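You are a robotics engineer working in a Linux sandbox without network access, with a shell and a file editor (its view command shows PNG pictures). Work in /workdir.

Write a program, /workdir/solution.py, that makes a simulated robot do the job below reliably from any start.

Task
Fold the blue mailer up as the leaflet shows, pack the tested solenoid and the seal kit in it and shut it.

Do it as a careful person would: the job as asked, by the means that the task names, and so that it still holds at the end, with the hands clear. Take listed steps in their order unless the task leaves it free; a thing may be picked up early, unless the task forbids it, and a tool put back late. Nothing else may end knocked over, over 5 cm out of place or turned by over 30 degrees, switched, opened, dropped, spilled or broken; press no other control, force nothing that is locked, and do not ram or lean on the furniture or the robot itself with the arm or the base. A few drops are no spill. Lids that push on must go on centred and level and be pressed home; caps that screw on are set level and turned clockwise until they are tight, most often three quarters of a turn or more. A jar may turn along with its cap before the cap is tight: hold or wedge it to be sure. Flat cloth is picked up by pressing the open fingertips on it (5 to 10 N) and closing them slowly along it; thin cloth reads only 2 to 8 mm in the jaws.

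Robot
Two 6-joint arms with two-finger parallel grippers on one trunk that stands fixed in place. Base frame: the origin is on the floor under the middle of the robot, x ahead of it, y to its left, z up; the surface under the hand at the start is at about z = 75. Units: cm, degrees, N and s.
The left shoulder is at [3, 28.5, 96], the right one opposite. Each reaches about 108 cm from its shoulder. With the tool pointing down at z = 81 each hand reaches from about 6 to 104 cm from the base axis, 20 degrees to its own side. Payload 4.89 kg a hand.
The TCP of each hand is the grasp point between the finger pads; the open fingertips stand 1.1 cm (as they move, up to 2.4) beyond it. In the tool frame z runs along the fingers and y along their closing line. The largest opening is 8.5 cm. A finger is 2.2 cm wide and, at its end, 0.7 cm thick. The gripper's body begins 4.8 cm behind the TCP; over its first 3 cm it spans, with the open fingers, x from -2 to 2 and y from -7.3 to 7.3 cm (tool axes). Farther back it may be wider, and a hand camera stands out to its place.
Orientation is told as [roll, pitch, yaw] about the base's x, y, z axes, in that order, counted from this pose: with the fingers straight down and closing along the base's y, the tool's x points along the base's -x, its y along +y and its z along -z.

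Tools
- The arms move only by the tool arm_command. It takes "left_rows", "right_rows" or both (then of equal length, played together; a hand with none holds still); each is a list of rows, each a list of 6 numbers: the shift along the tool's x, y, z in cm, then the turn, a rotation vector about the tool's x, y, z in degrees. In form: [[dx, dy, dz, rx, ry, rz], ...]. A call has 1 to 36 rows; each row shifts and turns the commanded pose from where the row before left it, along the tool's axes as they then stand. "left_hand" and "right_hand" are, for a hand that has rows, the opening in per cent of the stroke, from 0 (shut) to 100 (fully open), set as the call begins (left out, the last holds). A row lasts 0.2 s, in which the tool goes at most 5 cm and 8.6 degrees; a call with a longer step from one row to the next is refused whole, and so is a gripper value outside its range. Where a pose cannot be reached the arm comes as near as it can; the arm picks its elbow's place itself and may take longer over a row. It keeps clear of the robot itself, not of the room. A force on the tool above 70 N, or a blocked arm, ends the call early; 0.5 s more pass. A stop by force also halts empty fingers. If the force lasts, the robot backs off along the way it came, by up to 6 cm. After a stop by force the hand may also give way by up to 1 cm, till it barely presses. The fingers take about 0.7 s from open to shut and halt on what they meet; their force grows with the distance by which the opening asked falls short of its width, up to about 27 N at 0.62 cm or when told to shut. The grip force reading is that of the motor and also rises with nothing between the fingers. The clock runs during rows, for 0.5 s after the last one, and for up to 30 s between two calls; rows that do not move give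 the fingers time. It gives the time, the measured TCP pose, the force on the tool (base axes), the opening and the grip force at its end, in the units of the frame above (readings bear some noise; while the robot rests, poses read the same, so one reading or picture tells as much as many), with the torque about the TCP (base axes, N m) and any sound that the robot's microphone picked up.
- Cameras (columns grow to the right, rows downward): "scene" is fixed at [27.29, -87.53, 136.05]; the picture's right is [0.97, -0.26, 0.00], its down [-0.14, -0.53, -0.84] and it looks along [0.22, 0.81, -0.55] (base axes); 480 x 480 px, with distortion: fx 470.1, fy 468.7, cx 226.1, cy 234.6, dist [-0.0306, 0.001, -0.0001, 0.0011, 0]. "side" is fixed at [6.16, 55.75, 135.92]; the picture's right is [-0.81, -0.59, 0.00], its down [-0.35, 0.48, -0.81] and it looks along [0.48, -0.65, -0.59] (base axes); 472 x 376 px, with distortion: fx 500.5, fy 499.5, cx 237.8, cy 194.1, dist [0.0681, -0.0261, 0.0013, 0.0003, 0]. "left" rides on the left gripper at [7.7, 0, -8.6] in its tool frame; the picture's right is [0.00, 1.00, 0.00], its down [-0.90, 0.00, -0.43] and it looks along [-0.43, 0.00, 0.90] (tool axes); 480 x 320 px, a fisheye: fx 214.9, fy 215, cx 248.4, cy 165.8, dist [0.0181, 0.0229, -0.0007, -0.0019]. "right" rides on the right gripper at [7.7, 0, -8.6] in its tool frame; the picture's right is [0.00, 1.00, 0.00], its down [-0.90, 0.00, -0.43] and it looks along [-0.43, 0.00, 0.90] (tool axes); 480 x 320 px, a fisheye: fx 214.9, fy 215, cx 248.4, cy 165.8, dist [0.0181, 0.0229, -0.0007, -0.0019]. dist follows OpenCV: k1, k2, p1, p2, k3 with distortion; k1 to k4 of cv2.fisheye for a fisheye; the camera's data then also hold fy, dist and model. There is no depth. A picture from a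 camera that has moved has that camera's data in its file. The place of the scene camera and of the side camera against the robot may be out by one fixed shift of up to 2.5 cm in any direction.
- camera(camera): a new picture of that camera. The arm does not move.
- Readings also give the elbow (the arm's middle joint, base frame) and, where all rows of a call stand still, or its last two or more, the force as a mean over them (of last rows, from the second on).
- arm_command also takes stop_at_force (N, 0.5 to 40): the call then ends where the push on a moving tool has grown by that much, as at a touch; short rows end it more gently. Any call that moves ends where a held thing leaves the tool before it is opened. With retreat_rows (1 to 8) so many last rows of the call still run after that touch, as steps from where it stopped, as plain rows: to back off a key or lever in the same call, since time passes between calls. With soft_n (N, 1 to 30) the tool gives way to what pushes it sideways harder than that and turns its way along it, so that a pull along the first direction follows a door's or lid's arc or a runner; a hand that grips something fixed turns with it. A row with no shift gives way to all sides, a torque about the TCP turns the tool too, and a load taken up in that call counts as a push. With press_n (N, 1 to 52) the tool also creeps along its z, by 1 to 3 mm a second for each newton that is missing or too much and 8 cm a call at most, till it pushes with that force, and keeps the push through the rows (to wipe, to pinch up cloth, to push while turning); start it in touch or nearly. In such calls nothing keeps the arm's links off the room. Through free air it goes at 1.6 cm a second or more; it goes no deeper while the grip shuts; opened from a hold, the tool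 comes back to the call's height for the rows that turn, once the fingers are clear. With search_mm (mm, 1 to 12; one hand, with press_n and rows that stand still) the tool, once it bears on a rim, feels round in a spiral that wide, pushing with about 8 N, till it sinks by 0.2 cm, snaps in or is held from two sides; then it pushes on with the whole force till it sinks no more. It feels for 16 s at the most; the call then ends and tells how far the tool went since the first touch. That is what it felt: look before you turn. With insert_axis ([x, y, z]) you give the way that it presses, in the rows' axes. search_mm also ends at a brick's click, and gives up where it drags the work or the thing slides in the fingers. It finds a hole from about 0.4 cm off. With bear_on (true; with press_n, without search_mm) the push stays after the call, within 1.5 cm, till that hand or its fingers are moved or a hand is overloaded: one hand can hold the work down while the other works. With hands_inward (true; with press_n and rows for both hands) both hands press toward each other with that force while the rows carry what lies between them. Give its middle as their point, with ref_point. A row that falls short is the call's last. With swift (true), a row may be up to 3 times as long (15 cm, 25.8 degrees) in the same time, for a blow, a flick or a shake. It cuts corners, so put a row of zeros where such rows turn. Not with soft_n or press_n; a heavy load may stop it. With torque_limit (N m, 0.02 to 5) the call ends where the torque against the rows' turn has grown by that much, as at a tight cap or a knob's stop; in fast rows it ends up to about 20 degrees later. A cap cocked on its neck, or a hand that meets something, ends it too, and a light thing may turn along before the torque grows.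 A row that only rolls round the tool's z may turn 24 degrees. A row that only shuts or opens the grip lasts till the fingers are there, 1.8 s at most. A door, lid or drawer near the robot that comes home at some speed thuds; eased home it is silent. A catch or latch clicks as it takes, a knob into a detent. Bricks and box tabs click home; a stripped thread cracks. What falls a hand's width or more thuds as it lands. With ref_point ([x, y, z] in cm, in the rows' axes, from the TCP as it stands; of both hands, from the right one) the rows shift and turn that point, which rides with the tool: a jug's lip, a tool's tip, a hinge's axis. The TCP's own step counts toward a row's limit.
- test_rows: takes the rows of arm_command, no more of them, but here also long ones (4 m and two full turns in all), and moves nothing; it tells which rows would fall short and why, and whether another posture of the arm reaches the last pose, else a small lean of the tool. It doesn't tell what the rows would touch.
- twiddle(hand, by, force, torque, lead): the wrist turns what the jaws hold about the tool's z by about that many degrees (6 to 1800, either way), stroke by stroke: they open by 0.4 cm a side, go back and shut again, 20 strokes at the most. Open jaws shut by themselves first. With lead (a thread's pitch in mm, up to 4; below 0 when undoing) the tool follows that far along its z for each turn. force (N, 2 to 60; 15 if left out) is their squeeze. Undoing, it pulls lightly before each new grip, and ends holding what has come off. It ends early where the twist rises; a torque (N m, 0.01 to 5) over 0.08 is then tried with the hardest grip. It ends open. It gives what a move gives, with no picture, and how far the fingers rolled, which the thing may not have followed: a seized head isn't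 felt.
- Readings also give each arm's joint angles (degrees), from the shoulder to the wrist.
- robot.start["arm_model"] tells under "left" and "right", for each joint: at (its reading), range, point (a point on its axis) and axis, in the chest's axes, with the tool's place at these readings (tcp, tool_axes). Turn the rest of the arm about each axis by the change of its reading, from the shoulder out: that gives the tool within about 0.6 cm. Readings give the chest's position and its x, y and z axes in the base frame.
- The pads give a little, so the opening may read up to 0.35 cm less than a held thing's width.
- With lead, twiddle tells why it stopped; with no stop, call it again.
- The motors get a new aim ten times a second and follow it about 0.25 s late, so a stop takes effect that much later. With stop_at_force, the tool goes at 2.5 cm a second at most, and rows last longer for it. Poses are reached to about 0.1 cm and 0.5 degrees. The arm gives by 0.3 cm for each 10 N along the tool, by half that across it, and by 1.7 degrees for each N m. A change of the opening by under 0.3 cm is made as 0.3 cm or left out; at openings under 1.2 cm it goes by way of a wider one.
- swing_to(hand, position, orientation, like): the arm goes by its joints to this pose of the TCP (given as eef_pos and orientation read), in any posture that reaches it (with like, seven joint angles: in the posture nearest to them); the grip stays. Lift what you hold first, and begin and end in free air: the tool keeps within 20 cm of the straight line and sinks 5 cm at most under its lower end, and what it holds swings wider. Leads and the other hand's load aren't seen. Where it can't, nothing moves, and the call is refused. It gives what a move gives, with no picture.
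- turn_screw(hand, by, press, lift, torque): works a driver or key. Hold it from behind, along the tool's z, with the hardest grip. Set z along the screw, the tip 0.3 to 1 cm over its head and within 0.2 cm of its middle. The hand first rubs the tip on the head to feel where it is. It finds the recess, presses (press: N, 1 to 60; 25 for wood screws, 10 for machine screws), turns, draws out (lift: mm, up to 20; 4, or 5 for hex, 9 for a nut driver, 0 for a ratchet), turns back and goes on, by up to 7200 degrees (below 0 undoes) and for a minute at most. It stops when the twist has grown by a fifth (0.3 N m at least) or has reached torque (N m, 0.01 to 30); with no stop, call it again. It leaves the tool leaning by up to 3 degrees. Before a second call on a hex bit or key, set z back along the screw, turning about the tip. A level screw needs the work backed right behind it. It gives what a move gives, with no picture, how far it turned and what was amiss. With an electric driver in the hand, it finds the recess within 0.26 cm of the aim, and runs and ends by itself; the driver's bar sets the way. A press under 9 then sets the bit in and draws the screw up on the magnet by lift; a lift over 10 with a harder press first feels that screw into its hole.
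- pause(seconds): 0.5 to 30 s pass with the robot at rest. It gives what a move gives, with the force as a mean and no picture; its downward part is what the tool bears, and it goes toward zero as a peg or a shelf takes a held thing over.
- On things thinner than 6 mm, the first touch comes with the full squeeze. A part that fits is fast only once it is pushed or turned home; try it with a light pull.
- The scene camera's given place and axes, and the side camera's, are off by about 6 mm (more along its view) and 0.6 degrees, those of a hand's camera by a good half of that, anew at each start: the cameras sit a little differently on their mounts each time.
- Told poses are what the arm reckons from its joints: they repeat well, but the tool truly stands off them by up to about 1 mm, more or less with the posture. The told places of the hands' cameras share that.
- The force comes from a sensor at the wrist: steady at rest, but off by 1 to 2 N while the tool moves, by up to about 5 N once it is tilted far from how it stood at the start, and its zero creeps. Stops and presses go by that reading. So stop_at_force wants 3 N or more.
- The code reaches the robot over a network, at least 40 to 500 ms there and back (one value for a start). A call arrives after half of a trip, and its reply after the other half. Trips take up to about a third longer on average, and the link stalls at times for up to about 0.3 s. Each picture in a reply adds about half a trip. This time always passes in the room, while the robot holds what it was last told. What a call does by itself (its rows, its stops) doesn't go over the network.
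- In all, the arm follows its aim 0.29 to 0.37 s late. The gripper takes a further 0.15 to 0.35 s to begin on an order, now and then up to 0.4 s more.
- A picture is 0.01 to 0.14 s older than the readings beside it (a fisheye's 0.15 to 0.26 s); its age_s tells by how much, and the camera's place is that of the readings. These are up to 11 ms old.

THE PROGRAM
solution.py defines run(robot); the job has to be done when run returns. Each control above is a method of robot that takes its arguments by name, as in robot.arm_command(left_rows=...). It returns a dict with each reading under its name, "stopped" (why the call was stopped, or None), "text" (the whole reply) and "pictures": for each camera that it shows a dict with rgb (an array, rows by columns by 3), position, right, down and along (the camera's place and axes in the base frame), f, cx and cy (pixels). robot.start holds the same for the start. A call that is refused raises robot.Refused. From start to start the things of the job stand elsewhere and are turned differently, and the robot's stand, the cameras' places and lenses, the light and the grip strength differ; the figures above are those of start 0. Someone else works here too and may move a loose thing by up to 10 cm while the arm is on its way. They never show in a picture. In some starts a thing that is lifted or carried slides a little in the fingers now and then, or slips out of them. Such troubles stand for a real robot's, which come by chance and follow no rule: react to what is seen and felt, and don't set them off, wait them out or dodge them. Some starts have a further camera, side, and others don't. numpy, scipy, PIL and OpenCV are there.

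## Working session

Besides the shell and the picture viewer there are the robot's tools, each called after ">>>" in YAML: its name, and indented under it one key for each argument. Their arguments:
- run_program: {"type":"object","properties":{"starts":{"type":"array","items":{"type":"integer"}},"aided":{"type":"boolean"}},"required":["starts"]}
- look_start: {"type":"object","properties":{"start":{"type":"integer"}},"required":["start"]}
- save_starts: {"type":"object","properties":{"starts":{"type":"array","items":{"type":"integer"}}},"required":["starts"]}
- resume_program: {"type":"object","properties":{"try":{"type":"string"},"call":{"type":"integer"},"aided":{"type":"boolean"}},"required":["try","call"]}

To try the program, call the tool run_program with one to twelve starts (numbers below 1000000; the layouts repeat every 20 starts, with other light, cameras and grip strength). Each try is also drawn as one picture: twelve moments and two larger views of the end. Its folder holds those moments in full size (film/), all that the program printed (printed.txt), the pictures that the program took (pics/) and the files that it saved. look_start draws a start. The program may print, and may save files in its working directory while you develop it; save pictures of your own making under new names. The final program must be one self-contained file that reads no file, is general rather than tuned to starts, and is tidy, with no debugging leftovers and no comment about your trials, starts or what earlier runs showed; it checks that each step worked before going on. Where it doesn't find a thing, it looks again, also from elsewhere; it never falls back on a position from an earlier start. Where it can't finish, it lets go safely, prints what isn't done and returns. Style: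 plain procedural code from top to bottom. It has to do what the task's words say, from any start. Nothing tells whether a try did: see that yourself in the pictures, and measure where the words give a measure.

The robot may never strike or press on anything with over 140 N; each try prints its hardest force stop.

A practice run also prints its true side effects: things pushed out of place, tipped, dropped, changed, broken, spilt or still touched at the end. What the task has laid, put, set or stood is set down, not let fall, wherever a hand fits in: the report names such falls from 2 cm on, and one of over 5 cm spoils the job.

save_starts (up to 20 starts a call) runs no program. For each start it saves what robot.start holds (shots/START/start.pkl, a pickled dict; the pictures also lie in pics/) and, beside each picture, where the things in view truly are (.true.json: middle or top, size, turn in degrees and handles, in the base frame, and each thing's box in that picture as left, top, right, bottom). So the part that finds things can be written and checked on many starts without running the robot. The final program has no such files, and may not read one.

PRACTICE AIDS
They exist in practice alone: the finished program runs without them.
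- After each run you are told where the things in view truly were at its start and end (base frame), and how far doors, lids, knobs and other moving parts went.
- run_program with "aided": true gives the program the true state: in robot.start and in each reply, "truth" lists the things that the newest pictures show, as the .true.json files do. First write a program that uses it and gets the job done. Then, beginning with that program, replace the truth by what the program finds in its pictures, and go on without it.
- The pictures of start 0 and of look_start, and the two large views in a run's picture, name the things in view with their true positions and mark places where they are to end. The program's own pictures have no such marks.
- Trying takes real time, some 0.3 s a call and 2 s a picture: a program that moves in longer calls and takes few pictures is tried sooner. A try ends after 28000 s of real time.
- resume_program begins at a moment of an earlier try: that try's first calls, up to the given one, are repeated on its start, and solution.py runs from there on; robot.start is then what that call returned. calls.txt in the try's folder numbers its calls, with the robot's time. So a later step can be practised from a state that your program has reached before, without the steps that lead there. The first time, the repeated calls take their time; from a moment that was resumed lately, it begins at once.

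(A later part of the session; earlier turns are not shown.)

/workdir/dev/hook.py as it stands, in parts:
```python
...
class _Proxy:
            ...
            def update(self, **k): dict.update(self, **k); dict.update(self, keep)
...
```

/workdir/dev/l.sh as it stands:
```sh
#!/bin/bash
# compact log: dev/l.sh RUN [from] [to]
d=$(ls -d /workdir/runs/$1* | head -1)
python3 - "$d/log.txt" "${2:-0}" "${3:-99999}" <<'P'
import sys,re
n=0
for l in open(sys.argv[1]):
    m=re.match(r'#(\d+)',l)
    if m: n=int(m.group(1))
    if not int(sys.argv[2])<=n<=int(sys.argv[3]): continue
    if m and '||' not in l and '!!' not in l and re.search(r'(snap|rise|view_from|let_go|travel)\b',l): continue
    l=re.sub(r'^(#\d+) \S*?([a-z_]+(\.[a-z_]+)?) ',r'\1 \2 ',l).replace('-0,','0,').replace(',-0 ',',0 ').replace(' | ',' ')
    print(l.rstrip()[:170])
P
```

>>> run_program:
  starts: [3,1,6,10,11,16]
  aided: true

```text
start 3: the program ran to its end; ended at 165 s after 74 calls; force stops 0; side effects: post box is still touched; picture: runs/052_start3/film.png
truly, at the start (base frame, cm): blue mailer middle [65.9, 3.9, 75.1], turned -140.0 degrees; tested solenoid middle [52.8, 23.9, 76.2], turned -43.0 degrees; blue mailer inside top [66.1, 3.6, 75.3], turned -140.0 degrees; seal kit middle [53.2, -21.0, 75.9], turned 94.0 degrees; blue mailer right lid wing middle [68.9, -16.5, 75.1], turned to 0.0 degrees (shut 90.0, open 0.0); blue mailer left front ear middle [69.1, 18.0, 75.1], turned to -0.0 degrees (shut 90.0, open 0.0); red spool middle [63.5, -40.1, 77.6], turned -90.0 degrees; blue mailer tuck flap middle [82.4, -16.2, 75.1], turned to -0.0 degrees (shut 90.0, open 0.0); blue mailer right back ear middle [62.6, -10.2, 75.1], turned to 0.0 degrees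 (shut 90.0, open 0.0); blue mailer lid middle [77.1, -9.7, 75.1], turned to -0.0 degrees (shut 90.0, open 0.0); gold spool middle [63.5, -44.7, 77.5], turned -90.0 degrees; blue spring middle [56.0, -40.1, 76.7], turned -90.0 degrees; blue mailer front wall middle [60.2, 10.7, 75.1], turned to 0.0 degrees (shut 90.0, open 0.0); blue mailer left wall top middle [78.3, 14.2, 75.1], turned to 0.0 degrees (shut 90.0, open 0.0); blue mailer left inner wall middle [81.1, 16.5, 75.1], turned to 0.0 degrees (shut 90.0, open 0.0); blue mailer left outer wall middle [75.6, 11.9, 75.1], turned to -0.0 degrees (shut 90.0, open 0.0)
truly, at the end (base frame, cm): blue mailer middle [53.0, 1.8, 75.1], turned -90.0 degrees; tested solenoid middle [69.9, 34.5, 76.2], turned -90.0 degrees; blue mailer inside top [53.4, 1.8, 75.3], turned -90.0 degrees; seal kit middle [66.0, -30.0, 75.9], turned 0.0 degrees; blue mailer front wall middle [44.2, 1.8, 75.2], turned to 0.1 degrees (shut 90.0, open 0.0); blue mailer back wall middle [61.9, 1.8, 75.1], turned to 0.0 degrees (shut 90.0, open 0.0); blue mailer tuck flap middle [78.6, 1.8, 76.7], turned to 31.5 degrees (shut 90.0, open 0.0); blue mailer right outer wall middle [53.0, -10.8, 75.2], turned to 0.0 degrees (shut 90.0, open 0.0); blue mailer right front ear middle [44.3, -9.7, 75.2], turned to 0.0 degrees (shut 90.0, open 0.0); blue mailer right back ear middle [61.8, -9.7, 75.2], turned to 0.2 degrees (shut 90.0, open 0.0); blue mailer left outer wall middle [53.0, 14.4, 75.1], turned to 0.0 degrees (shut 90.0, open 0.0); blue mailer right wall top middle [53.0, -14.4, 75.2], turned to 0.0 degrees (shut 90.0, open 0.0); blue mailer lid middle [70.7, 1.8, 75.2], turned to -0.0 degrees (shut 90.0, open 0.0); blue mailer left front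 ear middle [44.3, 13.3, 75.2], turned to 0.6 degrees (shut 90.0, open 0.0); blue mailer left back ear middle [61.8, 13.3, 75.2], turned to 0.1 degrees (shut 90.0, open 0.0); blue mailer left wall top middle [53.0, 18.0, 75.2], turned to 0.3 degrees (shut 90.0, open 0.0)
truly, parts that move: blue mailer right lid wing turns from 90 (shut) to 0 (open) degrees: 0 at the start, 0 to 0.1 on the way, 0.1 at the end; blue mailer left front ear turns from 90 (shut) to 0 (open) degrees: -0 at the start, -0 to 0.6 on the way, 0.6 at the end; blue mailer tuck flap turns from 90 (shut) to 0 (open) degrees: -0 at the start, -0 to 66.3 on the way, 31.5 at the end; blue mailer right back ear turns from 90 (shut) to 0 (open) degrees: 0 at the start, 0 to 0.2 on the way, 0.2 at the end; blue mailer lid turns from 90 (shut) to 0 (open) degrees: -0 at the start, -0 to 6.8 on the way, -0 at the end; blue mailer front wall turns from 90 (shut) to 0 (open) degrees: 0 at the start, 0 to 0.1 on the way, 0.1 at the end; blue mailer left wall top turns from 90 (shut) to 0 (open) degrees: 0 at the start, 0 to 0.3 on the way, 0.3 at the end; blue mailer left inner wall turns from 90 (shut) to 0 (open) degrees: 0 at the start, 0 to 0 on the way, 0 at the end
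Could not fold the back wall up: the left hand could not get where it was sent

start 1: the program ran to its end; ended at 884 s after 356 calls; force stops 0; side effects: none; picture: runs/052_start1/film.png
truly, at the start (base frame, cm): blue mailer middle [59.9, 8.7, 75.1], turned -64.0 degrees; tested solenoid middle [50.1, 40.1, 76.2], turned 160.0 degrees; blue mailer inside top [60.3, 8.8, 75.3], turned -64.0 degrees; seal kit middle [54.6, -19.8, 75.9], turned 130.0 degrees; blue mailer right front ear middle [57.2, -5.5, 75.1], turned to -0.0 degrees (shut 90.0, open 0.0); blue mailer right wall top middle [67.1, -5.8, 75.1], turned to 0.0 degrees (shut 90.0, open 0.0); blue mailer right outer wall middle [65.5, -2.6, 75.1], turned to -0.0 degrees (shut 90.0, open 0.0); blue mailer right inner wall middle [68.7, -9.0, 75.1], turned to 0.0 degrees (shut 90.0, open 0.0); blue mailer front wall middle [52.0, 4.7, 75.1], turned to 0.0 degrees (shut 90.0, open 0.0); blue mailer left inner wall middle [51.2, 26.3, 75.1], turned to 0.0 degrees (shut 90.0, open 0.0); blue mailer right back ear middle [72.9, 2.3, 75.1], turned to 0.0 degrees (shut 90.0, open 0.0); red spool middle [58.5, -35.1, 77.6], turned -90.0 degrees; blue mailer left wall top middle [52.7, 23.2, 75.1], turned to 0.0 degrees (shut 90.0, open 0.0); blue spring middle [51.0, -35.1, 76.7], turned -90.0 degrees; blue mailer left outer wall middle [54.3, 20.0, 75.1], turned to -0.0 degrees (shut 90.0, open 0.0); blue mailer left back ear middle [62.7, 22.9, 75.1], turned to 0.0 degrees (shut 90.0, open 0.0)
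truly, at the end (base frame, cm): blue mailer middle [50.5, 7.0, 75.1], turned -89.0 degrees; tested solenoid middle [50.7, 10.3, 76.5], turned -89.0 degrees; blue mailer inside top [50.9, 7.0, 75.3], turned -89.0 degrees; seal kit middle [51.3, 4.9, 76.2], turned -179.0 degrees; blue mailer right wall top middle [50.7, -2.0, 81.6], turned to 92.8 degrees (shut 90.0, open 0.0); blue mailer left wall top middle [50.4, 16.0, 81.6], turned to 93.4 degrees (shut 90.0, open 0.0); blue mailer right lid wing middle [50.8, -1.1, 79.0], turned to 91.0 degrees (shut 90.0, open 0.0); blue mailer left lid wing middle [50.5, 15.2, 79.0], turned to 90.5 degrees (shut 90.0, open 0.0); blue mailer right back ear middle [53.8, -1.9, 78.2], turned to 89.5 degrees (shut 90.0, open 0.0); blue mailer left back ear middle [53.4, 16.1, 78.2], turned to 89.5 degrees (shut 90.0, open 0.0); blue mailer right outer wall middle [50.7, -2.3, 78.4], turned to 89.6 degrees (shut 90.0, open 0.0); blue mailer left outer wall middle [50.4, 16.4, 78.4], turned to 89.6 degrees (shut 90.0, open 0.0); blue mailer right inner wall middle [50.7, -1.6, 78.4], turned to 86.5 degrees (shut 90.0, open 0.0); blue mailer left inner wall middle [50.4, 15.7, 78.4], turned to 85.9 degrees (shut 90.0, open 0.0); blue mailer right front ear middle [47.5, -2.0, 78.3], turned to 89.5 degrees (shut 90.0, open 0.0); blue mailer left front ear middle [47.2, 16.0, 78.3], turned to 89.5 degrees (shut 90.0, open 0.0)
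truly, parts that move: blue mailer right front ear turns from 90 (shut) to 0 (open) degrees: -0 at the start, -73.8 to 172 on the way, 89.5 at the end; blue mailer right wall top turns from 90 (shut) to 0 (open) degrees: 0 at the start, -0.7 to 99.3 on the way, 92.8 at the end; blue mailer right outer wall turns from 90 (shut) to 0 (open) degrees: -0 at the start, -0 to 90.4 on the way, 89.6 at the end; blue mailer right inner wall turns from 90 (shut) to 0 (open) degrees: 0 at the start, 0 to 104.7 on the way, 86.5 at the end; blue mailer front wall turns from 90 (shut) to 0 (open) degrees: 0 at the start, 0 to 159.9 on the way, 89.3 at the end; blue mailer left inner wall turns from 90 (shut) to 0 (open) degrees: 0 at the start, 0 to 100.9 on the way, 85.9 at the end; blue mailer right back ear turns from 90 (shut) to 0 (open) degrees: 0 at the start, -78.3 to 167.9 on the way, 89.5 at the end; blue mailer left wall top turns from 90 (shut) to 0 (open) degrees: 0 at the start, 0 to 99.3 on the way, 93.4 at the end
The mailer is folded, packed and shut.

start 6: the program ran to its end; ended at 222 s after 94 calls; force stops 0; side effects: none; picture: runs/052_start6/film.png
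truly, at the start (base frame, cm): blue mailer middle [56.8, 2.4, 75.1], turned 23.0 degrees; tested solenoid middle [47.4, 38.1, 76.2], turned -131.0 degrees; blue mailer inside top [56.6, 2.7, 75.3], turned 23.0 degrees; seal kit middle [73.4, -15.5, 75.9], turned 167.0 degrees; red spool middle [53.5, -40.1, 77.6], turned -90.0 degrees; gold spool middle [53.5, -44.7, 77.5], turned -90.0 degrees; blue mailer front wall middle [60.2, -5.8, 75.1], turned to 0.0 degrees (shut 90.0, open 0.0); blue mailer left front ear middle [49.6, -10.2, 75.1], turned to -0.0 degrees (shut 90.0, open 0.0); blue spring middle [46.0, -40.1, 76.7], turned -90.0 degrees; black spool middle [53.5, -49.3, 77.4], turned -90.0 degrees; blue mailer right lid wing middle [59.7, 22.8, 75.1], turned to 0.0 degrees (shut 90.0, open 0.0); green spring middle [46.0, -44.7, 76.6], turned -90.0 degrees; blue mailer right front ear middle [70.8, -1.2, 75.1], turned to -0.0 degrees (shut 90.0, open 0.0); blue mailer tuck flap middle [46.7, 26.4, 75.1], turned to -0.0 degrees (shut 90.0, open 0.0); silver spool middle [53.5, -53.9, 77.3], turned -90.0 degrees; purple spring middle [46.0, -49.3, 76.5], turned -90.0 degrees
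truly, at the end (base frame, cm): blue mailer middle [50.7, -7.9, 75.2], turned 14.0 degrees; tested solenoid middle [47.4, 38.1, 76.2], turned -131.0 degrees; blue mailer inside top [50.6, -7.6, 75.3], turned 14.0 degrees; seal kit middle [77.9, -19.0, 75.9], turned 180.0 degrees; blue mailer right lid wing middle [56.9, 11.7, 75.2], turned to 0.1 degrees (shut 90.0, open 0.0); red spool middle [53.5, -40.1, 77.6], turned -90.0 degrees; blue mailer right back ear middle [59.9, 3.3, 75.2], turned to 1.1 degrees (shut 90.0, open 0.0); blue mailer lid middle [46.6, 9.2, 75.2], turned to 0.0 degrees (shut 90.0, open 0.0); blue mailer front wall middle [52.8, -16.6, 75.2], turned to 0.0 degrees (shut 90.0, open 0.0); blue mailer back wall middle [48.6, 0.7, 75.2], turned to -0.0 degrees (shut 90.0, open 0.0); blue mailer tuck flap middle [44.6, 17.3, 75.2], turned to -0.0 degrees (shut 90.0, open 0.0); gold spool middle [53.5, -44.7, 77.5], turned -90.0 degrees; blue spring middle [46.0, -40.1, 76.7], turned -90.0 degrees; blue mailer right front ear middle [64.0, -13.8, 75.2], turned to 0.0 degrees (shut 90.0, open 0.0); blue mailer left front ear middle [41.6, -19.2, 75.2], turned to 0.0 degrees (shut 90.0, open 0.0); blue mailer right outer wall middle [63.0, -5.0, 75.2], turned to 0.0 degrees (shut 90.0, open 0.0)
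truly, parts that move: blue mailer front wall turns from 90 (shut) to 0 (open) degrees: 0 at the start, 0 to 0 on the way, 0 at the end; blue mailer left front ear turns from 90 (shut) to 0 (open) degrees: -0 at the start, -0 to 0.2 on the way, 0 at the end; blue mailer right lid wing turns from 90 (shut) to 0 (open) degrees: 0 at the start, 0 to 0.1 on the way, 0.1 at the end; blue mailer right front ear turns from 90 (shut) to 0 (open) degrees: -0 at the start, -0 to -0 on the way, 0 at the end; blue mailer tuck flap turns from 90 (shut) to 0 (open) degrees: -0 at the start, -0 to -0 on the way, -0 at the end; blue mailer left outer wall turns from 90 (shut) to 0 (open) degrees: -0 at the start, -0 to -0 on the way, 0 at the end; blue mailer right back ear turns from 90 (shut) to 0 (open) degrees: 0 at the start, 0 to 1.7 on the way, 1.1 at the end; blue mailer back wall turns from 90 (shut) to 0 (open) degrees: -0 at the start, -0 to -0 on the way, -0 at the end
Could not line up the blank: the blank would not go into place

start 10: the program ran to its end; ended at 141 s after 59 calls; force stops 0; side effects: post box is still touched; picture: runs/052_start10/film.png
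truly, at the start (base frame, cm): blue mailer middle [64.1, 8.3, 75.1], turned -157.0 degrees; tested solenoid middle [62.1, 34.4, 76.2], turned 96.0 degrees; blue mailer inside top [64.3, 8.0, 75.3], turned -157.0 degrees; seal kit middle [63.5, -27.5, 75.9], turned 26.0 degrees; blue mailer right lid wing middle [61.1, -12.0, 75.1], turned to 0.0 degrees (shut 90.0, open 0.0); blue mailer right back ear middle [56.9, -4.2, 75.1], turned to 0.0 degrees (shut 90.0, open 0.0); blue mailer front wall middle [60.7, 16.5, 75.1], turned to 0.0 degrees (shut 90.0, open 0.0); blue mailer left front ear middle [71.4, 20.8, 75.1], turned to -0.0 degrees (shut 90.0, open 0.0); blue mailer right wall top middle [49.2, 2.1, 75.1], turned to -0.0 degrees (shut 90.0, open 0.0); blue mailer right inner wall middle [45.9, 0.8, 75.1], turned to -0.0 degrees (shut 90.0, open 0.0); blue mailer lid middle [70.9, -8.0, 75.1], turned to -0.0 degrees (shut 90.0, open 0.0); blue mailer right outer wall middle [52.5, 3.5, 75.1], turned to -0.0 degrees (shut 90.0, open 0.0); blue mailer back wall middle [67.6, 0.1, 75.1], turned to -0.0 degrees (shut 90.0, open 0.0); blue mailer tuck flap middle [74.1, -15.7, 75.1], turned to -0.0 degrees (shut 90.0, open 0.0); blue mailer right front ear middle [50.2, 12.0, 75.1], turned to -0.0 degrees (shut 90.0, open 0.0); blue mailer left outer wall middle [75.8, 13.2, 75.1], turned to -0.0 degrees (shut 90.0, open 0.0)
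truly, at the end (base frame, cm): blue mailer middle [53.1, 2.0, 75.1], turned -90.0 degrees; tested solenoid middle [71.8, 34.0, 76.2], turned 90.0 degrees; blue mailer inside top [53.5, 2.0, 75.3], turned -90.0 degrees; seal kit middle [63.5, -27.5, 75.9], turned 26.0 degrees; blue mailer front wall middle [44.2, 2.0, 75.2], turned to 0.2 degrees (shut 90.0, open 0.0); blue mailer back wall middle [62.0, 2.1, 75.1], turned to -0.0 degrees (shut 90.0, open 0.0); blue mailer tuck flap middle [78.6, 2.1, 76.8], turned to 32.4 degrees (shut 90.0, open 0.0); blue mailer right outer wall middle [53.1, -10.6, 75.2], turned to 0.0 degrees (shut 90.0, open 0.0); blue mailer right front ear middle [44.3, -9.5, 75.2], turned to 0.0 degrees (shut 90.0, open 0.0); blue mailer right back ear middle [61.9, -9.4, 75.2], turned to 0.3 degrees (shut 90.0, open 0.0); blue mailer right wall top middle [53.1, -14.1, 75.2], turned to 0.1 degrees (shut 90.0, open 0.0); blue mailer left outer wall middle [53.0, 14.6, 75.1], turned to 0.0 degrees (shut 90.0, open 0.0); blue mailer lid middle [70.7, 2.1, 75.2], turned to 0.5 degrees (shut 90.0, open 0.0); blue mailer left front ear middle [44.3, 13.5, 75.2], turned to 0.1 degrees (shut 90.0, open 0.0); blue mailer left back ear middle [61.8, 13.6, 75.2], turned to 0.2 degrees (shut 90.0, open 0.0); blue mailer right inner wall middle [53.1, -17.7, 75.2], turned to 0.0 degrees (shut 90.0, open 0.0)
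truly, parts that move: blue mailer right lid wing turns from 90 (shut) to 0 (open) degrees: 0 at the start, 0 to 0.1 on the way, 0.1 at the end; blue mailer right back ear turns from 90 (shut) to 0 (open) degrees: 0 at the start, 0 to 0.3 on the way, 0.3 at the end; blue mailer front wall turns from 90 (shut) to 0 (open) degrees: 0 at the start, 0 to 0.2 on the way, 0.2 at the end; blue mailer left front ear turns from 90 (shut) to 0 (open) degrees: -0 at the start, -0 to 0.2 on the way, 0.1 at the end; blue mailer right wall top turns from 90 (shut) to 0 (open) degrees: -0 at the start, -0 to 0.1 on the way, 0.1 at the end; blue mailer right inner wall turns from 90 (shut) to 0 (open) degrees: -0 at the start, -0 to -0 on the way, 0 at the end; blue mailer lid turns from 90 (shut) to 0 (open) degrees: -0 at the start, -0 to 7.3 on the way, 0.5 at the end; blue mailer right outer wall turns from 90 (shut) to 0 (open) degrees: -0 at the start, -0 to -0 on the way, 0 at the end
Could not fold the back wall up: the left hand could not get where it was sent

start 11: the program ran to its end; ended at 916 s after 357 calls; force stops 0; side effects: none; picture: runs/052_start11/film.png
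truly, at the start (base frame, cm): blue mailer middle [41.7, 7.2, 75.1], turned -72.0 degrees; tested solenoid middle [42.5, 29.4, 76.2], turned -61.0 degrees; blue mailer inside top [42.1, 7.3, 75.3], turned -72.0 degrees; seal kit middle [40.3, -23.7, 75.9], turned 39.0 degrees; blue mailer right inner wall middle [47.8, -11.6, 75.1], turned to 0.0 degrees (shut 90.0, open 0.0); blue mailer right wall top middle [46.7, -8.2, 75.1], turned to 0.0 degrees (shut 90.0, open 0.0); blue mailer right outer wall middle [45.6, -4.8, 75.1], turned to -0.0 degrees (shut 90.0, open 0.0); blue mailer left lid wing middle [55.3, 22.7, 75.1], turned to 0.0 degrees (shut 90.0, open 0.0); blue mailer right back ear middle [53.6, -1.1, 75.1], turned to 0.0 degrees (shut 90.0, open 0.0); red spool middle [43.5, -40.1, 77.6], turned -90.0 degrees; blue mailer right front ear middle [36.9, -6.4, 75.1], turned to -0.0 degrees (shut 90.0, open 0.0); blue mailer left back ear middle [46.5, 20.8, 75.1], turned to 0.0 degrees (shut 90.0, open 0.0); blue mailer right lid wing middle [61.8, 2.5, 75.1], turned to 0.0 degrees (shut 90.0, open 0.0); gold spool middle [43.5, -44.7, 77.5], turned -90.0 degrees; blue mailer tuck flap middle [66.5, 15.2, 75.1], turned to -0.0 degrees (shut 90.0, open 0.0); blue spring middle [36.0, -40.1, 76.7], turned -90.0 degrees
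truly, at the end (base frame, cm): blue mailer middle [49.0, 2.3, 75.1], turned -89.0 degrees; tested solenoid middle [49.4, 5.6, 76.5], turned -91.0 degrees; blue mailer inside top [49.4, 2.3, 75.3], turned -89.0 degrees; seal kit middle [49.8, 0.2, 76.2], turned 0.0 degrees; blue mailer right inner wall middle [49.3, -8.9, 82.2], turned to 60.5 degrees (shut 90.0, open 0.0); blue mailer left wall top middle [48.8, 11.3, 81.7], turned to 86.4 degrees (shut 90.0, open 0.0); blue mailer right wall top middle [49.4, -11.6, 80.2], turned to 40.2 degrees (shut 90.0, open 0.0); blue mailer right lid wing middle [49.4, -5.7, 79.0], turned to 94.4 degrees (shut 90.0, open 0.0); blue mailer left back ear middle [51.9, 11.4, 78.2], turned to 89.5 degrees (shut 90.0, open 0.0); blue mailer left lid wing middle [49.0, 10.4, 79.0], turned to 93.5 degrees (shut 90.0, open 0.0); blue mailer right back ear middle [52.3, -6.6, 78.2], turned to 90.7 degrees (shut 90.0, open 0.0); blue mailer left outer wall middle [48.8, 11.7, 78.4], turned to 89.6 degrees (shut 90.0, open 0.0); blue mailer left inner wall middle [48.8, 11.0, 78.5], turned to 93.0 degrees (shut 90.0, open 0.0); blue mailer right outer wall middle [49.3, -9.3, 77.5], turned to 45.7 degrees (shut 90.0, open 0.0); blue mailer right front ear middle [46.1, -6.7, 78.3], turned to 89.8 degrees (shut 90.0, open 0.0); blue mailer left front ear middle [45.6, 11.3, 78.3], turned to 89.5 degrees (shut 90.0, open 0.0)
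truly, parts that move: blue mailer right inner wall turns from 90 (shut) to 0 (open) degrees: 0 at the start, 0 to 110.7 on the way, 60.5 at the end; blue mailer right wall top turns from 90 (shut) to 0 (open) degrees: 0 at the start, -0.7 to 75.8 on the way, 40.2 at the end; blue mailer right outer wall turns from 90 (shut) to 0 (open) degrees: -0 at the start, -2.4 to 90.7 on the way, 45.7 at the end; blue mailer left lid wing turns from 90 (shut) to 0 (open) degrees: 0 at the start, -0.6 to 172 on the way, 93.5 at the end; blue mailer right back ear turns from 90 (shut) to 0 (open) degrees: 0 at the start, -78.8 to 171.1 on the way, 90.7 at the end; blue mailer right front ear turns from 90 (shut) to 0 (open) degrees: -0 at the start, -73.8 to 171.8 on the way, 89.8 at the end; blue mailer left back ear turns from 90 (shut) to 0 (open) degrees: 0 at the start, -78.8 to 170.4 on the way, 89.5 at the end; blue mailer right lid wing turns from 90 (shut) to 0 (open) degrees: 0 at the start, 0 to 172 on the way, 94.4 at the end
The mailer is folded, packed and shut.

start 16: the program ran to its end; ended at 278 s after 112 calls; force stops 1, the hardest at 96 N; side effects: post box right front ear is still touched; picture: runs/052_start16/film.png
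truly, at the start (base frame, cm): blue mailer middle [52.5, 1.9, 75.1], turned -31.0 degrees; tested solenoid middle [47.0, 35.4, 76.2], turned -128.0 degrees; blue mailer inside top [52.7, 2.3, 75.3], turned -31.0 degrees; seal kit middle [47.2, -20.0, 75.9], turned 156.0 degrees; blue mailer right front ear middle [57.8, -11.5, 75.1], turned to -0.0 degrees (shut 90.0, open 0.0); blue mailer tuck flap middle [65.8, 24.3, 75.1], turned to -0.0 degrees (shut 90.0, open 0.0); red spool middle [53.5, -40.1, 77.6], turned -90.0 degrees; blue mailer right inner wall middle [69.4, -8.2, 75.1], turned to 0.0 degrees (shut 90.0, open 0.0); blue mailer right wall top middle [66.4, -6.4, 75.1], turned to 0.0 degrees (shut 90.0, open 0.0); blue mailer right outer wall middle [63.3, -4.5, 75.1], turned to -0.0 degrees (shut 90.0, open 0.0); blue mailer front wall middle [47.9, -5.7, 75.1], turned to 0.0 degrees (shut 90.0, open 0.0); blue mailer left lid wing middle [52.4, 22.5, 75.1], turned to 0.0 degrees (shut 90.0, open 0.0); blue mailer lid middle [61.5, 17.1, 75.1], turned to -0.0 degrees (shut 90.0, open 0.0); gold spool middle [53.5, -44.7, 77.5], turned -90.0 degrees; blue spring middle [46.0, -40.1, 76.7], turned -90.0 degrees; blue mailer right back ear middle [66.8, 3.6, 75.1], turned to 0.0 degrees (shut 90.0, open 0.0)
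truly, at the end (base frame, cm): blue mailer middle [44.3, 3.5, 75.1], turned -84.0 degrees; tested solenoid middle [70.6, 34.4, 76.2], turned -91.0 degrees; blue mailer inside top [44.7, 3.6, 75.3], turned -84.0 degrees; seal kit middle [62.5, -29.6, 75.9], turned -180.0 degrees; blue mailer right front ear middle [36.9, -8.9, 75.2], turned to -0.0 degrees (shut 90.0, open 0.0); blue mailer left front ear middle [34.4, 14.0, 75.2], turned to 0.3 degrees (shut 90.0, open 0.0); blue mailer left wall top middle [42.6, 19.6, 75.1], turned to 0.0 degrees (shut 90.0, open 0.0); blue mailer left outer wall middle [43.0, 16.0, 75.1], turned to 0.0 degrees (shut 90.0, open 0.0); blue mailer right wall top middle [46.1, -12.6, 75.2], turned to -0.7 degrees (shut 90.0, open 0.0); blue mailer left inner wall middle [42.2, 23.1, 75.2], turned to 0.0 degrees (shut 90.0, open 0.0); blue mailer right outer wall middle [45.7, -9.0, 75.2], turned to 0.1 degrees (shut 90.0, open 0.0); blue mailer right inner wall middle [46.5, -16.1, 75.2], turned to 0.7 degrees (shut 90.0, open 0.0); blue mailer left back ear middle [50.1, 15.1, 78.4], turned to -39.0 degrees (shut 90.0, open 0.0); blue mailer right back ear middle [52.5, -6.6, 78.4], turned to -39.0 degrees (shut 90.0, open 0.0); blue mailer front wall middle [35.5, 2.6, 75.1], turned to -0.0 degrees (shut 90.0, open 0.0); blue mailer left lid wing middle [47.9, 14.6, 87.1], turned to 0.1 degrees (shut 90.0, open 0.0)
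truly, parts that move: blue mailer right front ear turns from 90 (shut) to 0 (open) degrees: -0 at the start, -0 to 0.1 on the way, -0 at the end; blue mailer tuck flap turns from 90 (shut) to 0 (open) degrees: -0 at the start, -16.3 to 69.1 on the way, 3.6 at the end; blue mailer right inner wall turns from 90 (shut) to 0 (open) degrees: 0 at the start, 0 to 0.8 on the way, 0.7 at the end; blue mailer right wall top turns from 90 (shut) to 0 (open) degrees: 0 at the start, -0.7 to 0 on the way, -0.7 at the end; blue mailer right outer wall turns from 90 (shut) to 0 (open) degrees: -0 at the start, -0.6 to 0.2 on the way, 0.1 at the end; blue mailer front wall turns from 90 (shut) to 0 (open) degrees: 0 at the start, 0 to 0.1 on the way, -0 at the end; blue mailer left lid wing turns from 90 (shut) to 0 (open) degrees: 0 at the start, 0 to 0.1 on the way, 0.1 at the end; blue mailer lid turns from 90 (shut) to 0 (open) degrees: -0 at the start, -0 to 6.6 on the way, 1.1 at the end
Could not slide the mailer back: stopped in row 3 (left hand): the force on the tool passed its limit at 96 N (the readings are from after the stop); the commanded pose is now the measured one
```

```bash
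cd /workdir; dev/s.sh 052; dev/l.sh 052_start3 62 80; dev/l.sh 052_start16 92 120
```

```text
##### 052_start1 The mailer is folded, packed and shut.
 steps 0 10 54 104 117 155 191 270 287 304 330 | fits .95 .96 .96 .96 .93 .94 .90 .95 .93 .94 .94 .93 .96
 err -.2/-.1/.8 -.1/.2/10 0/.1/.8 -.1/.1/.2 0/.1/.7 -.1/.1/-.1 .2/.2/.1 0/0/.1 .4/0/.3 .4/-.1/.4 .4/0/.5 .3/-.1/-.3 .3/0/.3
 end LID91 TF88 BW91 LBE90 RBE89 FW90 LFE91 RFE90 LOW90 RIW86 ROW90 RWT94 LIW86 LWT94 RLW91 LLW90 clicks 4
##### 052_start10 Could not fold the back wall up: the left hand could not get where it was sent
 steps 0 9 40 | fits .96 .95 .96 .91
 err -.2/-.3/-.5 .1/.3/.1 -.2/.1/-.2 -.1/.1/-.1
     !!SETBACK the left hand could not get where it was sent
 end LID0 TF32 BW-0 clicks 0
##### 052_start11 The mailer is folded, packed and shut.
 steps 0 9 53 102 115 154 190 266 283 300 332 | fits .94 .94 .96 .96 .90 .93 .90 .92 .83 .81 .81 .76 .72 .83
 err 0/.2/-.2 .2/-.1/.3 0/.2/0 -.1/.3/-.1 .2/.2/.2 -.2/.4/.5 -.3/.4/.6 .1/.4/-.3 .5/.2/.5 .6/.3/.4 .6/.2/.3 1.3/-.3/-2.9 10/-.1/1.2 .3/.2/.3
 end LID92 TF88 BW91 LBE91 RBE91 FW90 LFE90 RFE91 RLW95 LOW90 RIW62 ROW47 RWT40 LIW91 LWT89 LLW94 clicks 2
##### 052_start16 Could not slide the mailer back: stopped in row 3 (left hand): the force on the tool passed its limit at 96 N (the readings are from after the stop); the commanded pose is now the measured one
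 steps 0 11 55 105 | fits .96 .96 .97 .96 .91
 err -.3/.3/-.1 .1/-.1/.2 -.1/.2/.2 -.1/.1/-.4 -.1/.1/-.1
   #111 push_back.slide | l -15.8,-7.3,-0.1 F-14,-25,5 | r 15.3,-6.4,0.1 F1,-0,0
   #112 push_back.slide | l -15.7,-7.2,-0.1 F0,-10,6 w0.14 | r 15.3,-4.8,0.1 F1,-1,5 !!STOP stopped in row 3 (left hand): the force on the tool passed its limit at 96  || box[44.3,3.5,75.2]-84
     !!SETBACK stopped in row 3 (left hand): the force on the tool passed its limit at 96 N (the readings are from after the stop); the commanded pose is now the measured one
 end LID2 TF6 BW96 LBE-39 RBE-39 clicks 0
##### 052_start3 Could not fold the back wall up: the left hand could not get where it was sent
 steps 0 11 55 | fits .94 .95 .96 .96
 err -.5/.2/-.8 -.4/-.1/-.1 -.1/.1/-.9 -.2/.2/-.4
     !!SETBACK the left hand could not get where it was sent
 end LID-0 TF32 clicks 0
##### 052_start6 Could not line up the blank: the blank would not go into place
 steps 0 11 | fits .96 .92 .96 .95 .95 .95 .95 .95
 err -.6/-.2/-.3 .2/-.1/.2 -.1/0/-.2 0/.1/-.1 -.1/.1/-.5 -.1/.2/.1 -.1/.1/-.4 0/.1/-.5
     !!SETBACK the blank would not go into place
 end  clicks 0
#62 pry.feel l 0.0,30.9,0.0 F0,1,2 touch
#63 back_wall.pry l -0.0,30.9,0.1 F0,0,-0
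#64 pry.feel l 0.0,30.3,0.1 F0,2,1 touch
#65 pry.press l -0.2,30.3,0.2 F-1,17,0
#66 pry.press l -0.2,30.2,1.3 F-2,16,1 || LID=3
#67 pry.press l -0.2,30.1,2.3 F-3,17,2 || TF=6
#68 pry.press l -0.2,29.8,3.4 F-1,19,3 || LID=7 TF=13
#69 pry.press l -0.2,28.6,4.1 F-1,15,9 || LID=-0 TF=44
#70 pry.press l -0.2,27.8,4.9 F-2,12,11 || TF=55
#71 pry.press l -0.2,26.8,5.5 F-3,11,14 || TF=66
#72 back_wall.pry l -0.1,27.4,5.2 F-1,3,2 || TF=59
#73 pry.rise l -0.0,27.2,7.2 F-1,1,0 || TF=32
#74 back_wall l 0.0,26.5,9.9 F0,0,0 w6.05
  !!SETBACK the left hand could not get where it was sent
#92 back_wall.overfold l -0.0,1.3,3.5 F1,1,22 || BW=148 LBE=-26 RBE=-26
#93 back_wall.overfold l -0.0,1.4,3.0 F0,0,31 || BW=152 LBE=-38 RBE=-38
#94 back_wall.overfold l -0.0,1.2,2.2 F2,-4,32 || BW=161 LBE=-67 RBE=-67
#95 back_wall.overfold l -0.0,1.2,2.0 F-2,-6,39 || LBE=-79 RBE=-79
#96 back_wall.overfold l -0.1,7.7,5.3 F-1,1,-1 || BW=96 LBE=-39 RBE=-39
#97 back_wall l -0.1,12.6,7.4 F-1,0,-1
#98 back_wall l -20.1,12.8,7.3 F-1,1,-1
  @@ mailer [ 43.04   2.79 -89.08] err [-0.06  0.09 -0.08] mech [-0.19 -0.09 -0.39] {'back': 97, 'flap': 5} 0.917
== slide the mailer back 105
#106 push_back.slide l -16.3,-7.4,10.0 F0,0,1 r 16.2,-7.3,10.1 F0,0,1
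#107 push_back.slide l -16.2,-7.2,0.8 F0,0,1
#108 slide.feel l -16.2,-7.2,-0.0 F1,-1,1 touch
#109 push_back.slide r 16.2,-7.2,0.7 F1,0,1
#110 slide.feel r 16.2,-7.2,0.0 F1,0,1 touch
#111 push_back.slide l -15.8,-7.3,-0.1 F-14,-25,5 r 15.3,-6.4,0.1 F1,0,0
#112 push_back.slide l -15.7,-7.2,-0.1 F0,-10,6 w0.14 r 15.3,-4.8,0.1 F1,-1,5 !!STOP stopped in row 3 (left hand): the force on the tool passed its limit at 96  || box[44
  !!SETBACK stopped in row 3 (left hand): the force on the tool passed its limit at 96 N (the readings are from after the stop); the commanded pose is now the measured on
```

```bash
cd /workdir; dev/l.sh 052_start6 10 100 | grep -v "slide.feel" | cut -c1-150 | head -60; dev/l.sh 052_start11 186 232
```

```text
  @@ mailer [56.96  2.3  23.24] err [ 0.16 -0.1   0.24] mech [  -1.8   -2.4 -113. ] {} 0.929
  @@ cal err [-0.    0.01 -0.29] [ 0.11  0.34 -0.07 -0.07 -0.06  0.28] [-0.05  0.51 -0.17 -0.27  0.16 -0.04]
  @@ seal kit 0.85 [ 73.55 -15.65 168.  ]
  @@ solenoid 0.68 [ 46.1  -54.45 -90.  ]
  @@ spots {'turn': array([48.75,  0.25]), 'back': array([ 43.75,   0.25, -90.  ]), 'front': array([ 51.75,   0.25, -90.  ]), 'work': array([ 50.  ,  
== line up the blank 11
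  @@ mailer [56.66  2.4  22.76] err [-0.14 -0.   -0.24] mech [-0.    0.01 -0.29] {} 0.961
#17 make_room.pick r 8.8,-23.4,9.9 F0,0,0
  @@ seal kit 0.85 [ 73.5 -15.7 168. ]
#19 make_room.pick r 8.7,-23.3,4.9 F0,1,0 w8.04
#20 pick.approach r 8.8,-23.3,0.2 F0,0,0 w8.04
#21 pick.grip r 8.8,-23.3,0.2 F0,0,0 w4.68
#22 make_room.pick r 8.7,-23.3,3.2 F0,0,-1 w4.68 || kit[73.4,-15.6,78.9]168
#23 make_room.carry r 11.6,-28.1,3.1 F-1,0,0 w4.68 || kit[77.9,-19.0,78.8]180
#24 make_room.set_down r 11.7,-28.1,1.1 F0,0,0 w4.68 || kit[77.9,-19.0,76.8]180
#25 set_down.feel r 11.6,-28.1,0.2 F-1,0,1 w4.68 touch || kit[77.9,-19.0,75.9]180
#26 set_down.grip r 11.6,-28.1,0.2 F0,0,1 w5.56
#27 make_room.set_down r 11.6,-28.1,3.1 F-1,0,0 w5.56
#30 line_up.slide l 16.3,7.3,10.1 F0,0,0 r -16.2,-7.5,9.9 F0,0,-0
#31 line_up.slide l 16.2,7.3,0.7 F0,0,0
#33 line_up.slide r -16.2,-7.3,0.7 F0,0,0
#35 line_up.slide l 15.3,6.3,0.0 F3,1,0 r -15.4,-6.3,-0.0 F-3,-2,1
#36 line_up.slide l 6.7,-3.0,0.1 F2,2,4 r -25.3,-11.4,0.0 F-2,-1,0 || box[50.8,-7.8,75.2]15
#37 line_up.slide l 15.7,6.9,10.0 F1,0,0 r -15.8,-6.7,10.1 F-1,0,-0
  @@ mailer [50.91 -7.57 14.92] err [ 0.01  0.13 -0.08] mech [ 0.02 -0.16 -0.02] {} 0.956
#43 line_up.slide l 16.3,7.4,10.0 F1,0,0 r -16.3,-7.3,10.1 F0,0,-0
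#44 line_up.slide l 16.4,7.2,0.7 F0,0,0
#46 line_up.slide r -16.2,-7.2,0.8 F-1,0,0
#48 line_up.slide l 15.4,6.3,-0.0 F3,1,0 r -15.4,-6.3,-0.0 F-3,-1,0
#49 line_up.slide l 15.3,6.0,0.0 F3,1,0 r -15.5,-6.6,-0.0 F-4,-1,1
#50 line_up.slide l 15.7,6.8,10.0 F0,0,0 r -15.8,-6.8,10.0 F0,0,-0
  @@ mailer [50.83 -7.76 14.51] err [-0.07  0.14 -0.49] mech [ 0.01  0.03 -0.08] {} 0.955
#56 line_up.slide l 16.1,7.3,10.1 F0,-1,0 r -16.2,-7.3,9.9 F0,0,0
#57 line_up.slide l 16.4,7.3,0.8 F0,0,-0
#59 line_up.slide r -16.2,-7.3,0.8 F0,0,0
#61 line_up.slide l 15.3,6.3,0.0 F2,1,0 r -15.4,-6.4,0.0 F-3,-2,1
#62 line_up.slide l 15.3,6.2,0.0 F3,1,0 r -15.4,-6.5,0.0 F-3,-1,1
#63 line_up.slide l 15.7,6.8,10.0 F1,0,-1 r -15.8,-6.8,10.0 F0,0,-0
  @@ mailer [50.83 -7.74 14.13] err [-0.07  0.16  0.13] mech [-0.05  0.02  0.51] {} 0.954
#69 line_up.slide l 16.3,7.3,10.1 F0,0,-1 r -16.2,-7.1,10.1 F0,0,0
#70 line_up.slide l 16.3,7.2,0.8 F1,0,-0
#72 line_up.slide r -16.2,-7.3,0.8 F-1,0,0
#74 line_up.slide l 15.3,6.4,0.0 F4,1,-1 r -15.4,-6.4,0.0 F-4,-2,1
#75 line_up.slide l 15.3,6.2,0.0 F3,1,0 r -15.4,-6.5,-0.0 F-3,-2,1
#76 line_up.slide l 15.8,6.8,10.0 F0,0,0 r -15.8,-6.8,10.0 F0,0,-0
  @@ mailer [50.75 -7.77 13.64] err [-0.05  0.13 -0.36] mech [0.   0.   0.13] {} 0.952
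#82 line_up.slide l 16.4,7.3,10.1 F0,0,0 r -16.2,-7.2,10.0 F0,0,-0
#83 line_up.slide l 16.1,7.2,0.8 F0,-1,-0
#85 line_up.slide r -16.2,-7.2,0.7 F-1,0,0
#87 line_up.slide l 15.3,6.3,-0.0 F4,2,-1 r -15.4,-6.4,0.0 F-4,-2,1 || box[50.7,-7.8,75.2]13
#88 line_up.slide l 15.3,6.2,0.0 F4,2,0 r -15.4,-6.5,0.0 F-4,-2,1
#89 line_up.slide l 15.8,6.8,10.0 F0,0,0 r -15.8,-6.8,10.0 F0,0,-0
  @@ mailer [50.74 -7.8  13.52] err [ 0.04  0.1  -0.48] mech [ 0.03 -0.01 -0.36] {} 0.956
  !!SETBACK the blank would not go into place
  @@ mailer [ 50.03   2.24 -90.27] err [ 0.13  0.44 -0.27] mech [0.1  0.45 0.  ] {'back': 82, 'flap': 4} 0.925
== roll the side walls 190
#192 hold_front.clasp l -6.9,-5.7,12.1 F0,-1,0 w5.52
#193 clasp.approach l -3.7,-5.6,3.6 F0,-1,-1 w5.52
#194 clasp.grip l -3.7,-5.6,3.6 F0,-1,-1 w0.28
#196 side_wall.square_back r 3.0,12.0,15.0 F0,0,1
#197 side_wall.square_back r 3.0,7.2,15.7 F0,2,0 || BW=89
#198 side_wall.square_back r 24.0,12.0,15.0 F-1,1,0
#199 sides.side_wall r 27.9,-1.6,12.0 F1,1,1
#200 side_wall.approach r 25.1,-1.6,1.2 F1,0,1
#201 sides.side_wall l -4.4,-5.6,4.4 F1,-1,0 w0.28 || LOW=8 box[50.1,2.0,76.7]-90t9
#202 sides.side_wall r 20.6,-1.5,1.3 F5,0,0
#203 sides.side_wall l -3.7,-5.6,3.6 F-2,-1,2 w0.28 || LOW=1 RIW=6 ROW=12 RWT=7 box[50.1,1.7,75.2]-90
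#204 sides.side_wall r 16.1,-1.6,8.3 F1,0,0 || ROW=52
#205 sides.side_wall r 6.5,-1.6,8.9 F1,-1,2 || BW=80 RIW=13 ROW=90 RWT=48
#206 sides.side_wall r 7.1,-1.6,8.6 F0,0,3 w1.48 || RWT=51
#207 sides.side_wall r 7.8,-1.6,8.3 F0,0,3 w3.0 || RIW=10
#208 sides.side_wall r 8.4,-1.6,7.9 F0,0,2 w4.4
#209 sides.side_wall r 7.9,-1.6,6.5 F0,0,3 w4.4 || RBE=95 RIW=22 RWT=71
#210 sides.side_wall r 7.6,-1.6,3.0 F8,0,8 w4.56 || RFE=103 RIW=58 RWT=76
#211 sides.side_wall r 8.3,-1.6,1.7 F6,1,7 w3.52 || RFE=97 RIW=82 box[50.1,2.0,75.2]-90
#212 sides.side_wall r 8.8,-1.6,1.8 F7,0,6 w2.68 || RIW=90
#213 sides.side_wall r 9.1,-1.6,1.8 F7,1,2 w2.16 || BW=82 RFE=94 RIW=96
#214 sides.side_wall r 9.4,-1.6,1.9 F7,0,4 w1.32 || RBE=90 RFE=91 RIW=111 RWT=69
#215 sides.side_wall r 9.4,-1.6,1.4 F10,0,8 w1.32
#216 side_wall.grip r 9.1,-1.6,1.2 F0,-1,0 w3.04 || RIW=100 RWT=65
#217 side_wall.rise r 9.1,-1.6,9.6 F0,0,0 w3.0 || RIW=62 ROW=52 RWT=42 box[50.1,1.7,75.2]-90
#218 sides.side_wall r 9.1,-0.0,11.0 F0,-1,-0
#219 side_wall.approach r 9.0,0.0,7.9 F0,-1,0 || RIW=68 RWT=44
#220 side_wall.feel r 8.9,0.0,7.4 F0,-1,2 touch || RIW=72
#221 side_wall.press r 8.6,-0.0,7.1 F-4,-5,32 || RBE=97 RIW=78 ROW=54 RWT=40
#222 side_wall.let_go r 8.9,0.0,7.7 F0,-1,0 || RBE=91 RIW=73 ROW=51
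#223 let_go.rise r 8.9,-0.0,9.7 F0,-1,0 || RIW=62
#224 sides.side_wall r 20.9,0.0,13.8 F0,-1,-0
#226 hold_front.clasp r 6.9,-5.7,12.1 F1,0,1 w5.55
#227 clasp.approach r 3.7,-5.6,3.5 F1,0,1 w5.55
#228 clasp.grip r 3.7,-5.6,3.5 F0,0,1 w0.28
#229 release.grip l -3.7,-5.6,3.5 F0,-1,-1 w3.0
#230 clasp.release l -7.2,-5.6,13.5 F1,-1,0 w3.0
#231 clasp.release l -21.2,-5.6,15.5 F1,-1,0 w3.0
#232 sides.side_wall l -28.0,-1.6,12.0 F1,-1,0
```

```bash
cd /workdir; dev/l.sh 052_start11 84 190 | grep -E "BW=|@@" | cut -c1-150; echo; dev/l.sh 052_start1 84 215 | grep -E "BW=|@@" | cut -c1-150;  python3 - <<'P'
import json,glob,collections
c=collections.Counter()
for d in glob.glob('/workdir/shots/*'):
    names=set()
    for f in glob.glob(d+'/**/*.true.json',recursive=True):
        t=json.load(open(f)); t=t.get('things',t) if isinstance(t,dict) else t
        names|={x['name'] for x in t if 'mailer' not in x['name']}
    c.update(names)
print(c)
P
```

```text
#84 back_wall.grip l 0.1,9.8,18.3 F-1,-1,0 w3.0 || BW=76 LID=2 TF=6
#85 back_wall.rise l 0.0,9.7,25.5 F-1,-1,0 w3.0 || BW=66
#86 back_wall l 0.0,9.1,4.7 F-1,1,0 || BW=82
#87 back_wall.overfold l -0.0,1.9,4.3 F0,4,4 || BW=139 LBE=-4 RBE=-4
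#88 back_wall.overfold l -0.1,1.4,3.9 F-2,7,11 || BW=144 LBE=-14 RBE=-14
#89 back_wall.overfold l -0.0,1.2,3.5 F-1,0,23 || BW=148 LBE=-25 RBE=-25
#90 back_wall.overfold l -0.0,1.2,3.0 F-1,-1,33 || BW=152 LBE=-38 RBE=-38
#91 back_wall.overfold l 0.0,1.1,2.2 F0,-6,32 || BW=161 LBE=-67 RBE=-67
#93 back_wall.overfold l -0.0,7.6,5.4 F0,0,1 || BW=96 LBE=-39 RBE=-39
  @@ mailer [ 33.61   2.57 -89.81] err [0.21 0.17 0.19] mech [-0.23  0.13 -0.15] {'back': 97, 'flap': 4} 0.909
#111 lift_hands.rise l -15.8,-6.9,27.6 F-1,0,0 || BW=88
  @@ mailer [ 49.83   2.78 -89.55] err [-0.17  0.38  0.45] mech [ 0.   -0.15  0.  ] {'back': 87, 'flap': 7} 0.934
  @@ mailer [ 49.94   2.94 -90.4 ] err [-0.26  0.44  0.6 ] mech [0.09 0.28 1.45] {'back': 87, 'front': 86, 'flap': 6} 0.903
#173 clasp.release r 7.4,-5.7,13.6 F0,0,0 w3.0 || BW=85
#176 ears.fold_in r 5.1,4.0,1.0 F0,-1,0 || BW=80 LID=-1 RBE=171 RLW=8
  @@ mailer [ 50.03   2.24 -90.27] err [ 0.13  0.44 -0.27] mech [0.1  0.45 0.  ] {'back': 82, 'flap': 4} 0.925

#84 back_wall l -0.1,-8.0,12.9 F-3,-1,4 w0.28 || BW=134 LID=6 TF=-16
#85 back_wall l -0.1,9.8,18.5 F-1,-1,3 w0.28 || BW=73 TF=24
#86 back_wall.grip l -0.1,9.8,18.5 F-1,0,1 w3.01 || BW=76 LID=2 TF=5
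#87 back_wall.rise l 0.1,9.8,25.6 F-1,0,1 w3.01 || BW=66
#88 back_wall l 0.0,9.1,4.6 F-1,2,-2 || BW=82
#89 back_wall.overfold l -0.0,1.9,4.3 F-1,4,4 || BW=138 LBE=-4 RBE=-4
#90 back_wall.overfold l -0.0,1.5,3.9 F-1,6,11 || BW=144 LBE=-13 RBE=-13
#91 back_wall.overfold l -0.0,1.3,3.4 F-2,1,22 || BW=147 LBE=-23 RBE=-23
#92 back_wall.overfold l -0.0,1.3,3.0 F-2,-1,30 || BW=151 LBE=-33 RBE=-33
#93 back_wall.overfold l -0.0,1.3,2.5 F-1,-4,36 || BW=157 LBE=-53 RBE=-53
#94 back_wall.overfold l -0.0,1.1,1.9 F-4,-8,41 || BW=163 LBE=-78 RBE=-78
#95 back_wall.overfold l -0.0,7.7,5.4 F-1,1,-2 || BW=95 LBE=-38 RBE=-38
  @@ mailer [ 48.83   7.42 -89.35] err [0.03 0.12 0.65] mech [-0.17 -0.01  0.22] {'back': 96, 'flap': 10} 0.932
#113 lift_hands.rise l -15.7,-6.8,27.6 F0,0,0 || BW=91
  @@ mailer [ 56.73   7.26 -90.07] err [-0.07  0.06 -0.07] mech [-0.05  0.05  0.  ] {'back': 89, 'flap': 17} 0.946
#119 hold.travel r 1.0,2.6,6.1 F-2,1,0 || BW=88
  @@ mailer [ 57.3    7.37 -90.88] err [0.2  0.17 0.12] mech [0.19 0.08 0.93] {'back': 88, 'front': 95, 'flap': 7} 0.906
#162 ears.fold_in l -5.2,3.8,1.2 F-3,-2,1 || BW=83 LBE=168
  @@ mailer [ 50.12   7.13 -89.93] err [0.02 0.03 0.07] mech [-0.1   0.15  0.  ] {'back': 86, 'flap': 1} 0.959
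#198 side_wall.square_back r 3.0,7.2,15.7 F-2,0,1 || BW=88
Counter({'seal kit': 20, 'tested solenoid': 20, 'red spool': 16, 'blue spring': 13, 'gold spool': 10, 'black spool': 6, 'green spring': 4, 'leaflet': 3, 'silver spool': 3, 'purple spring': 1})
```

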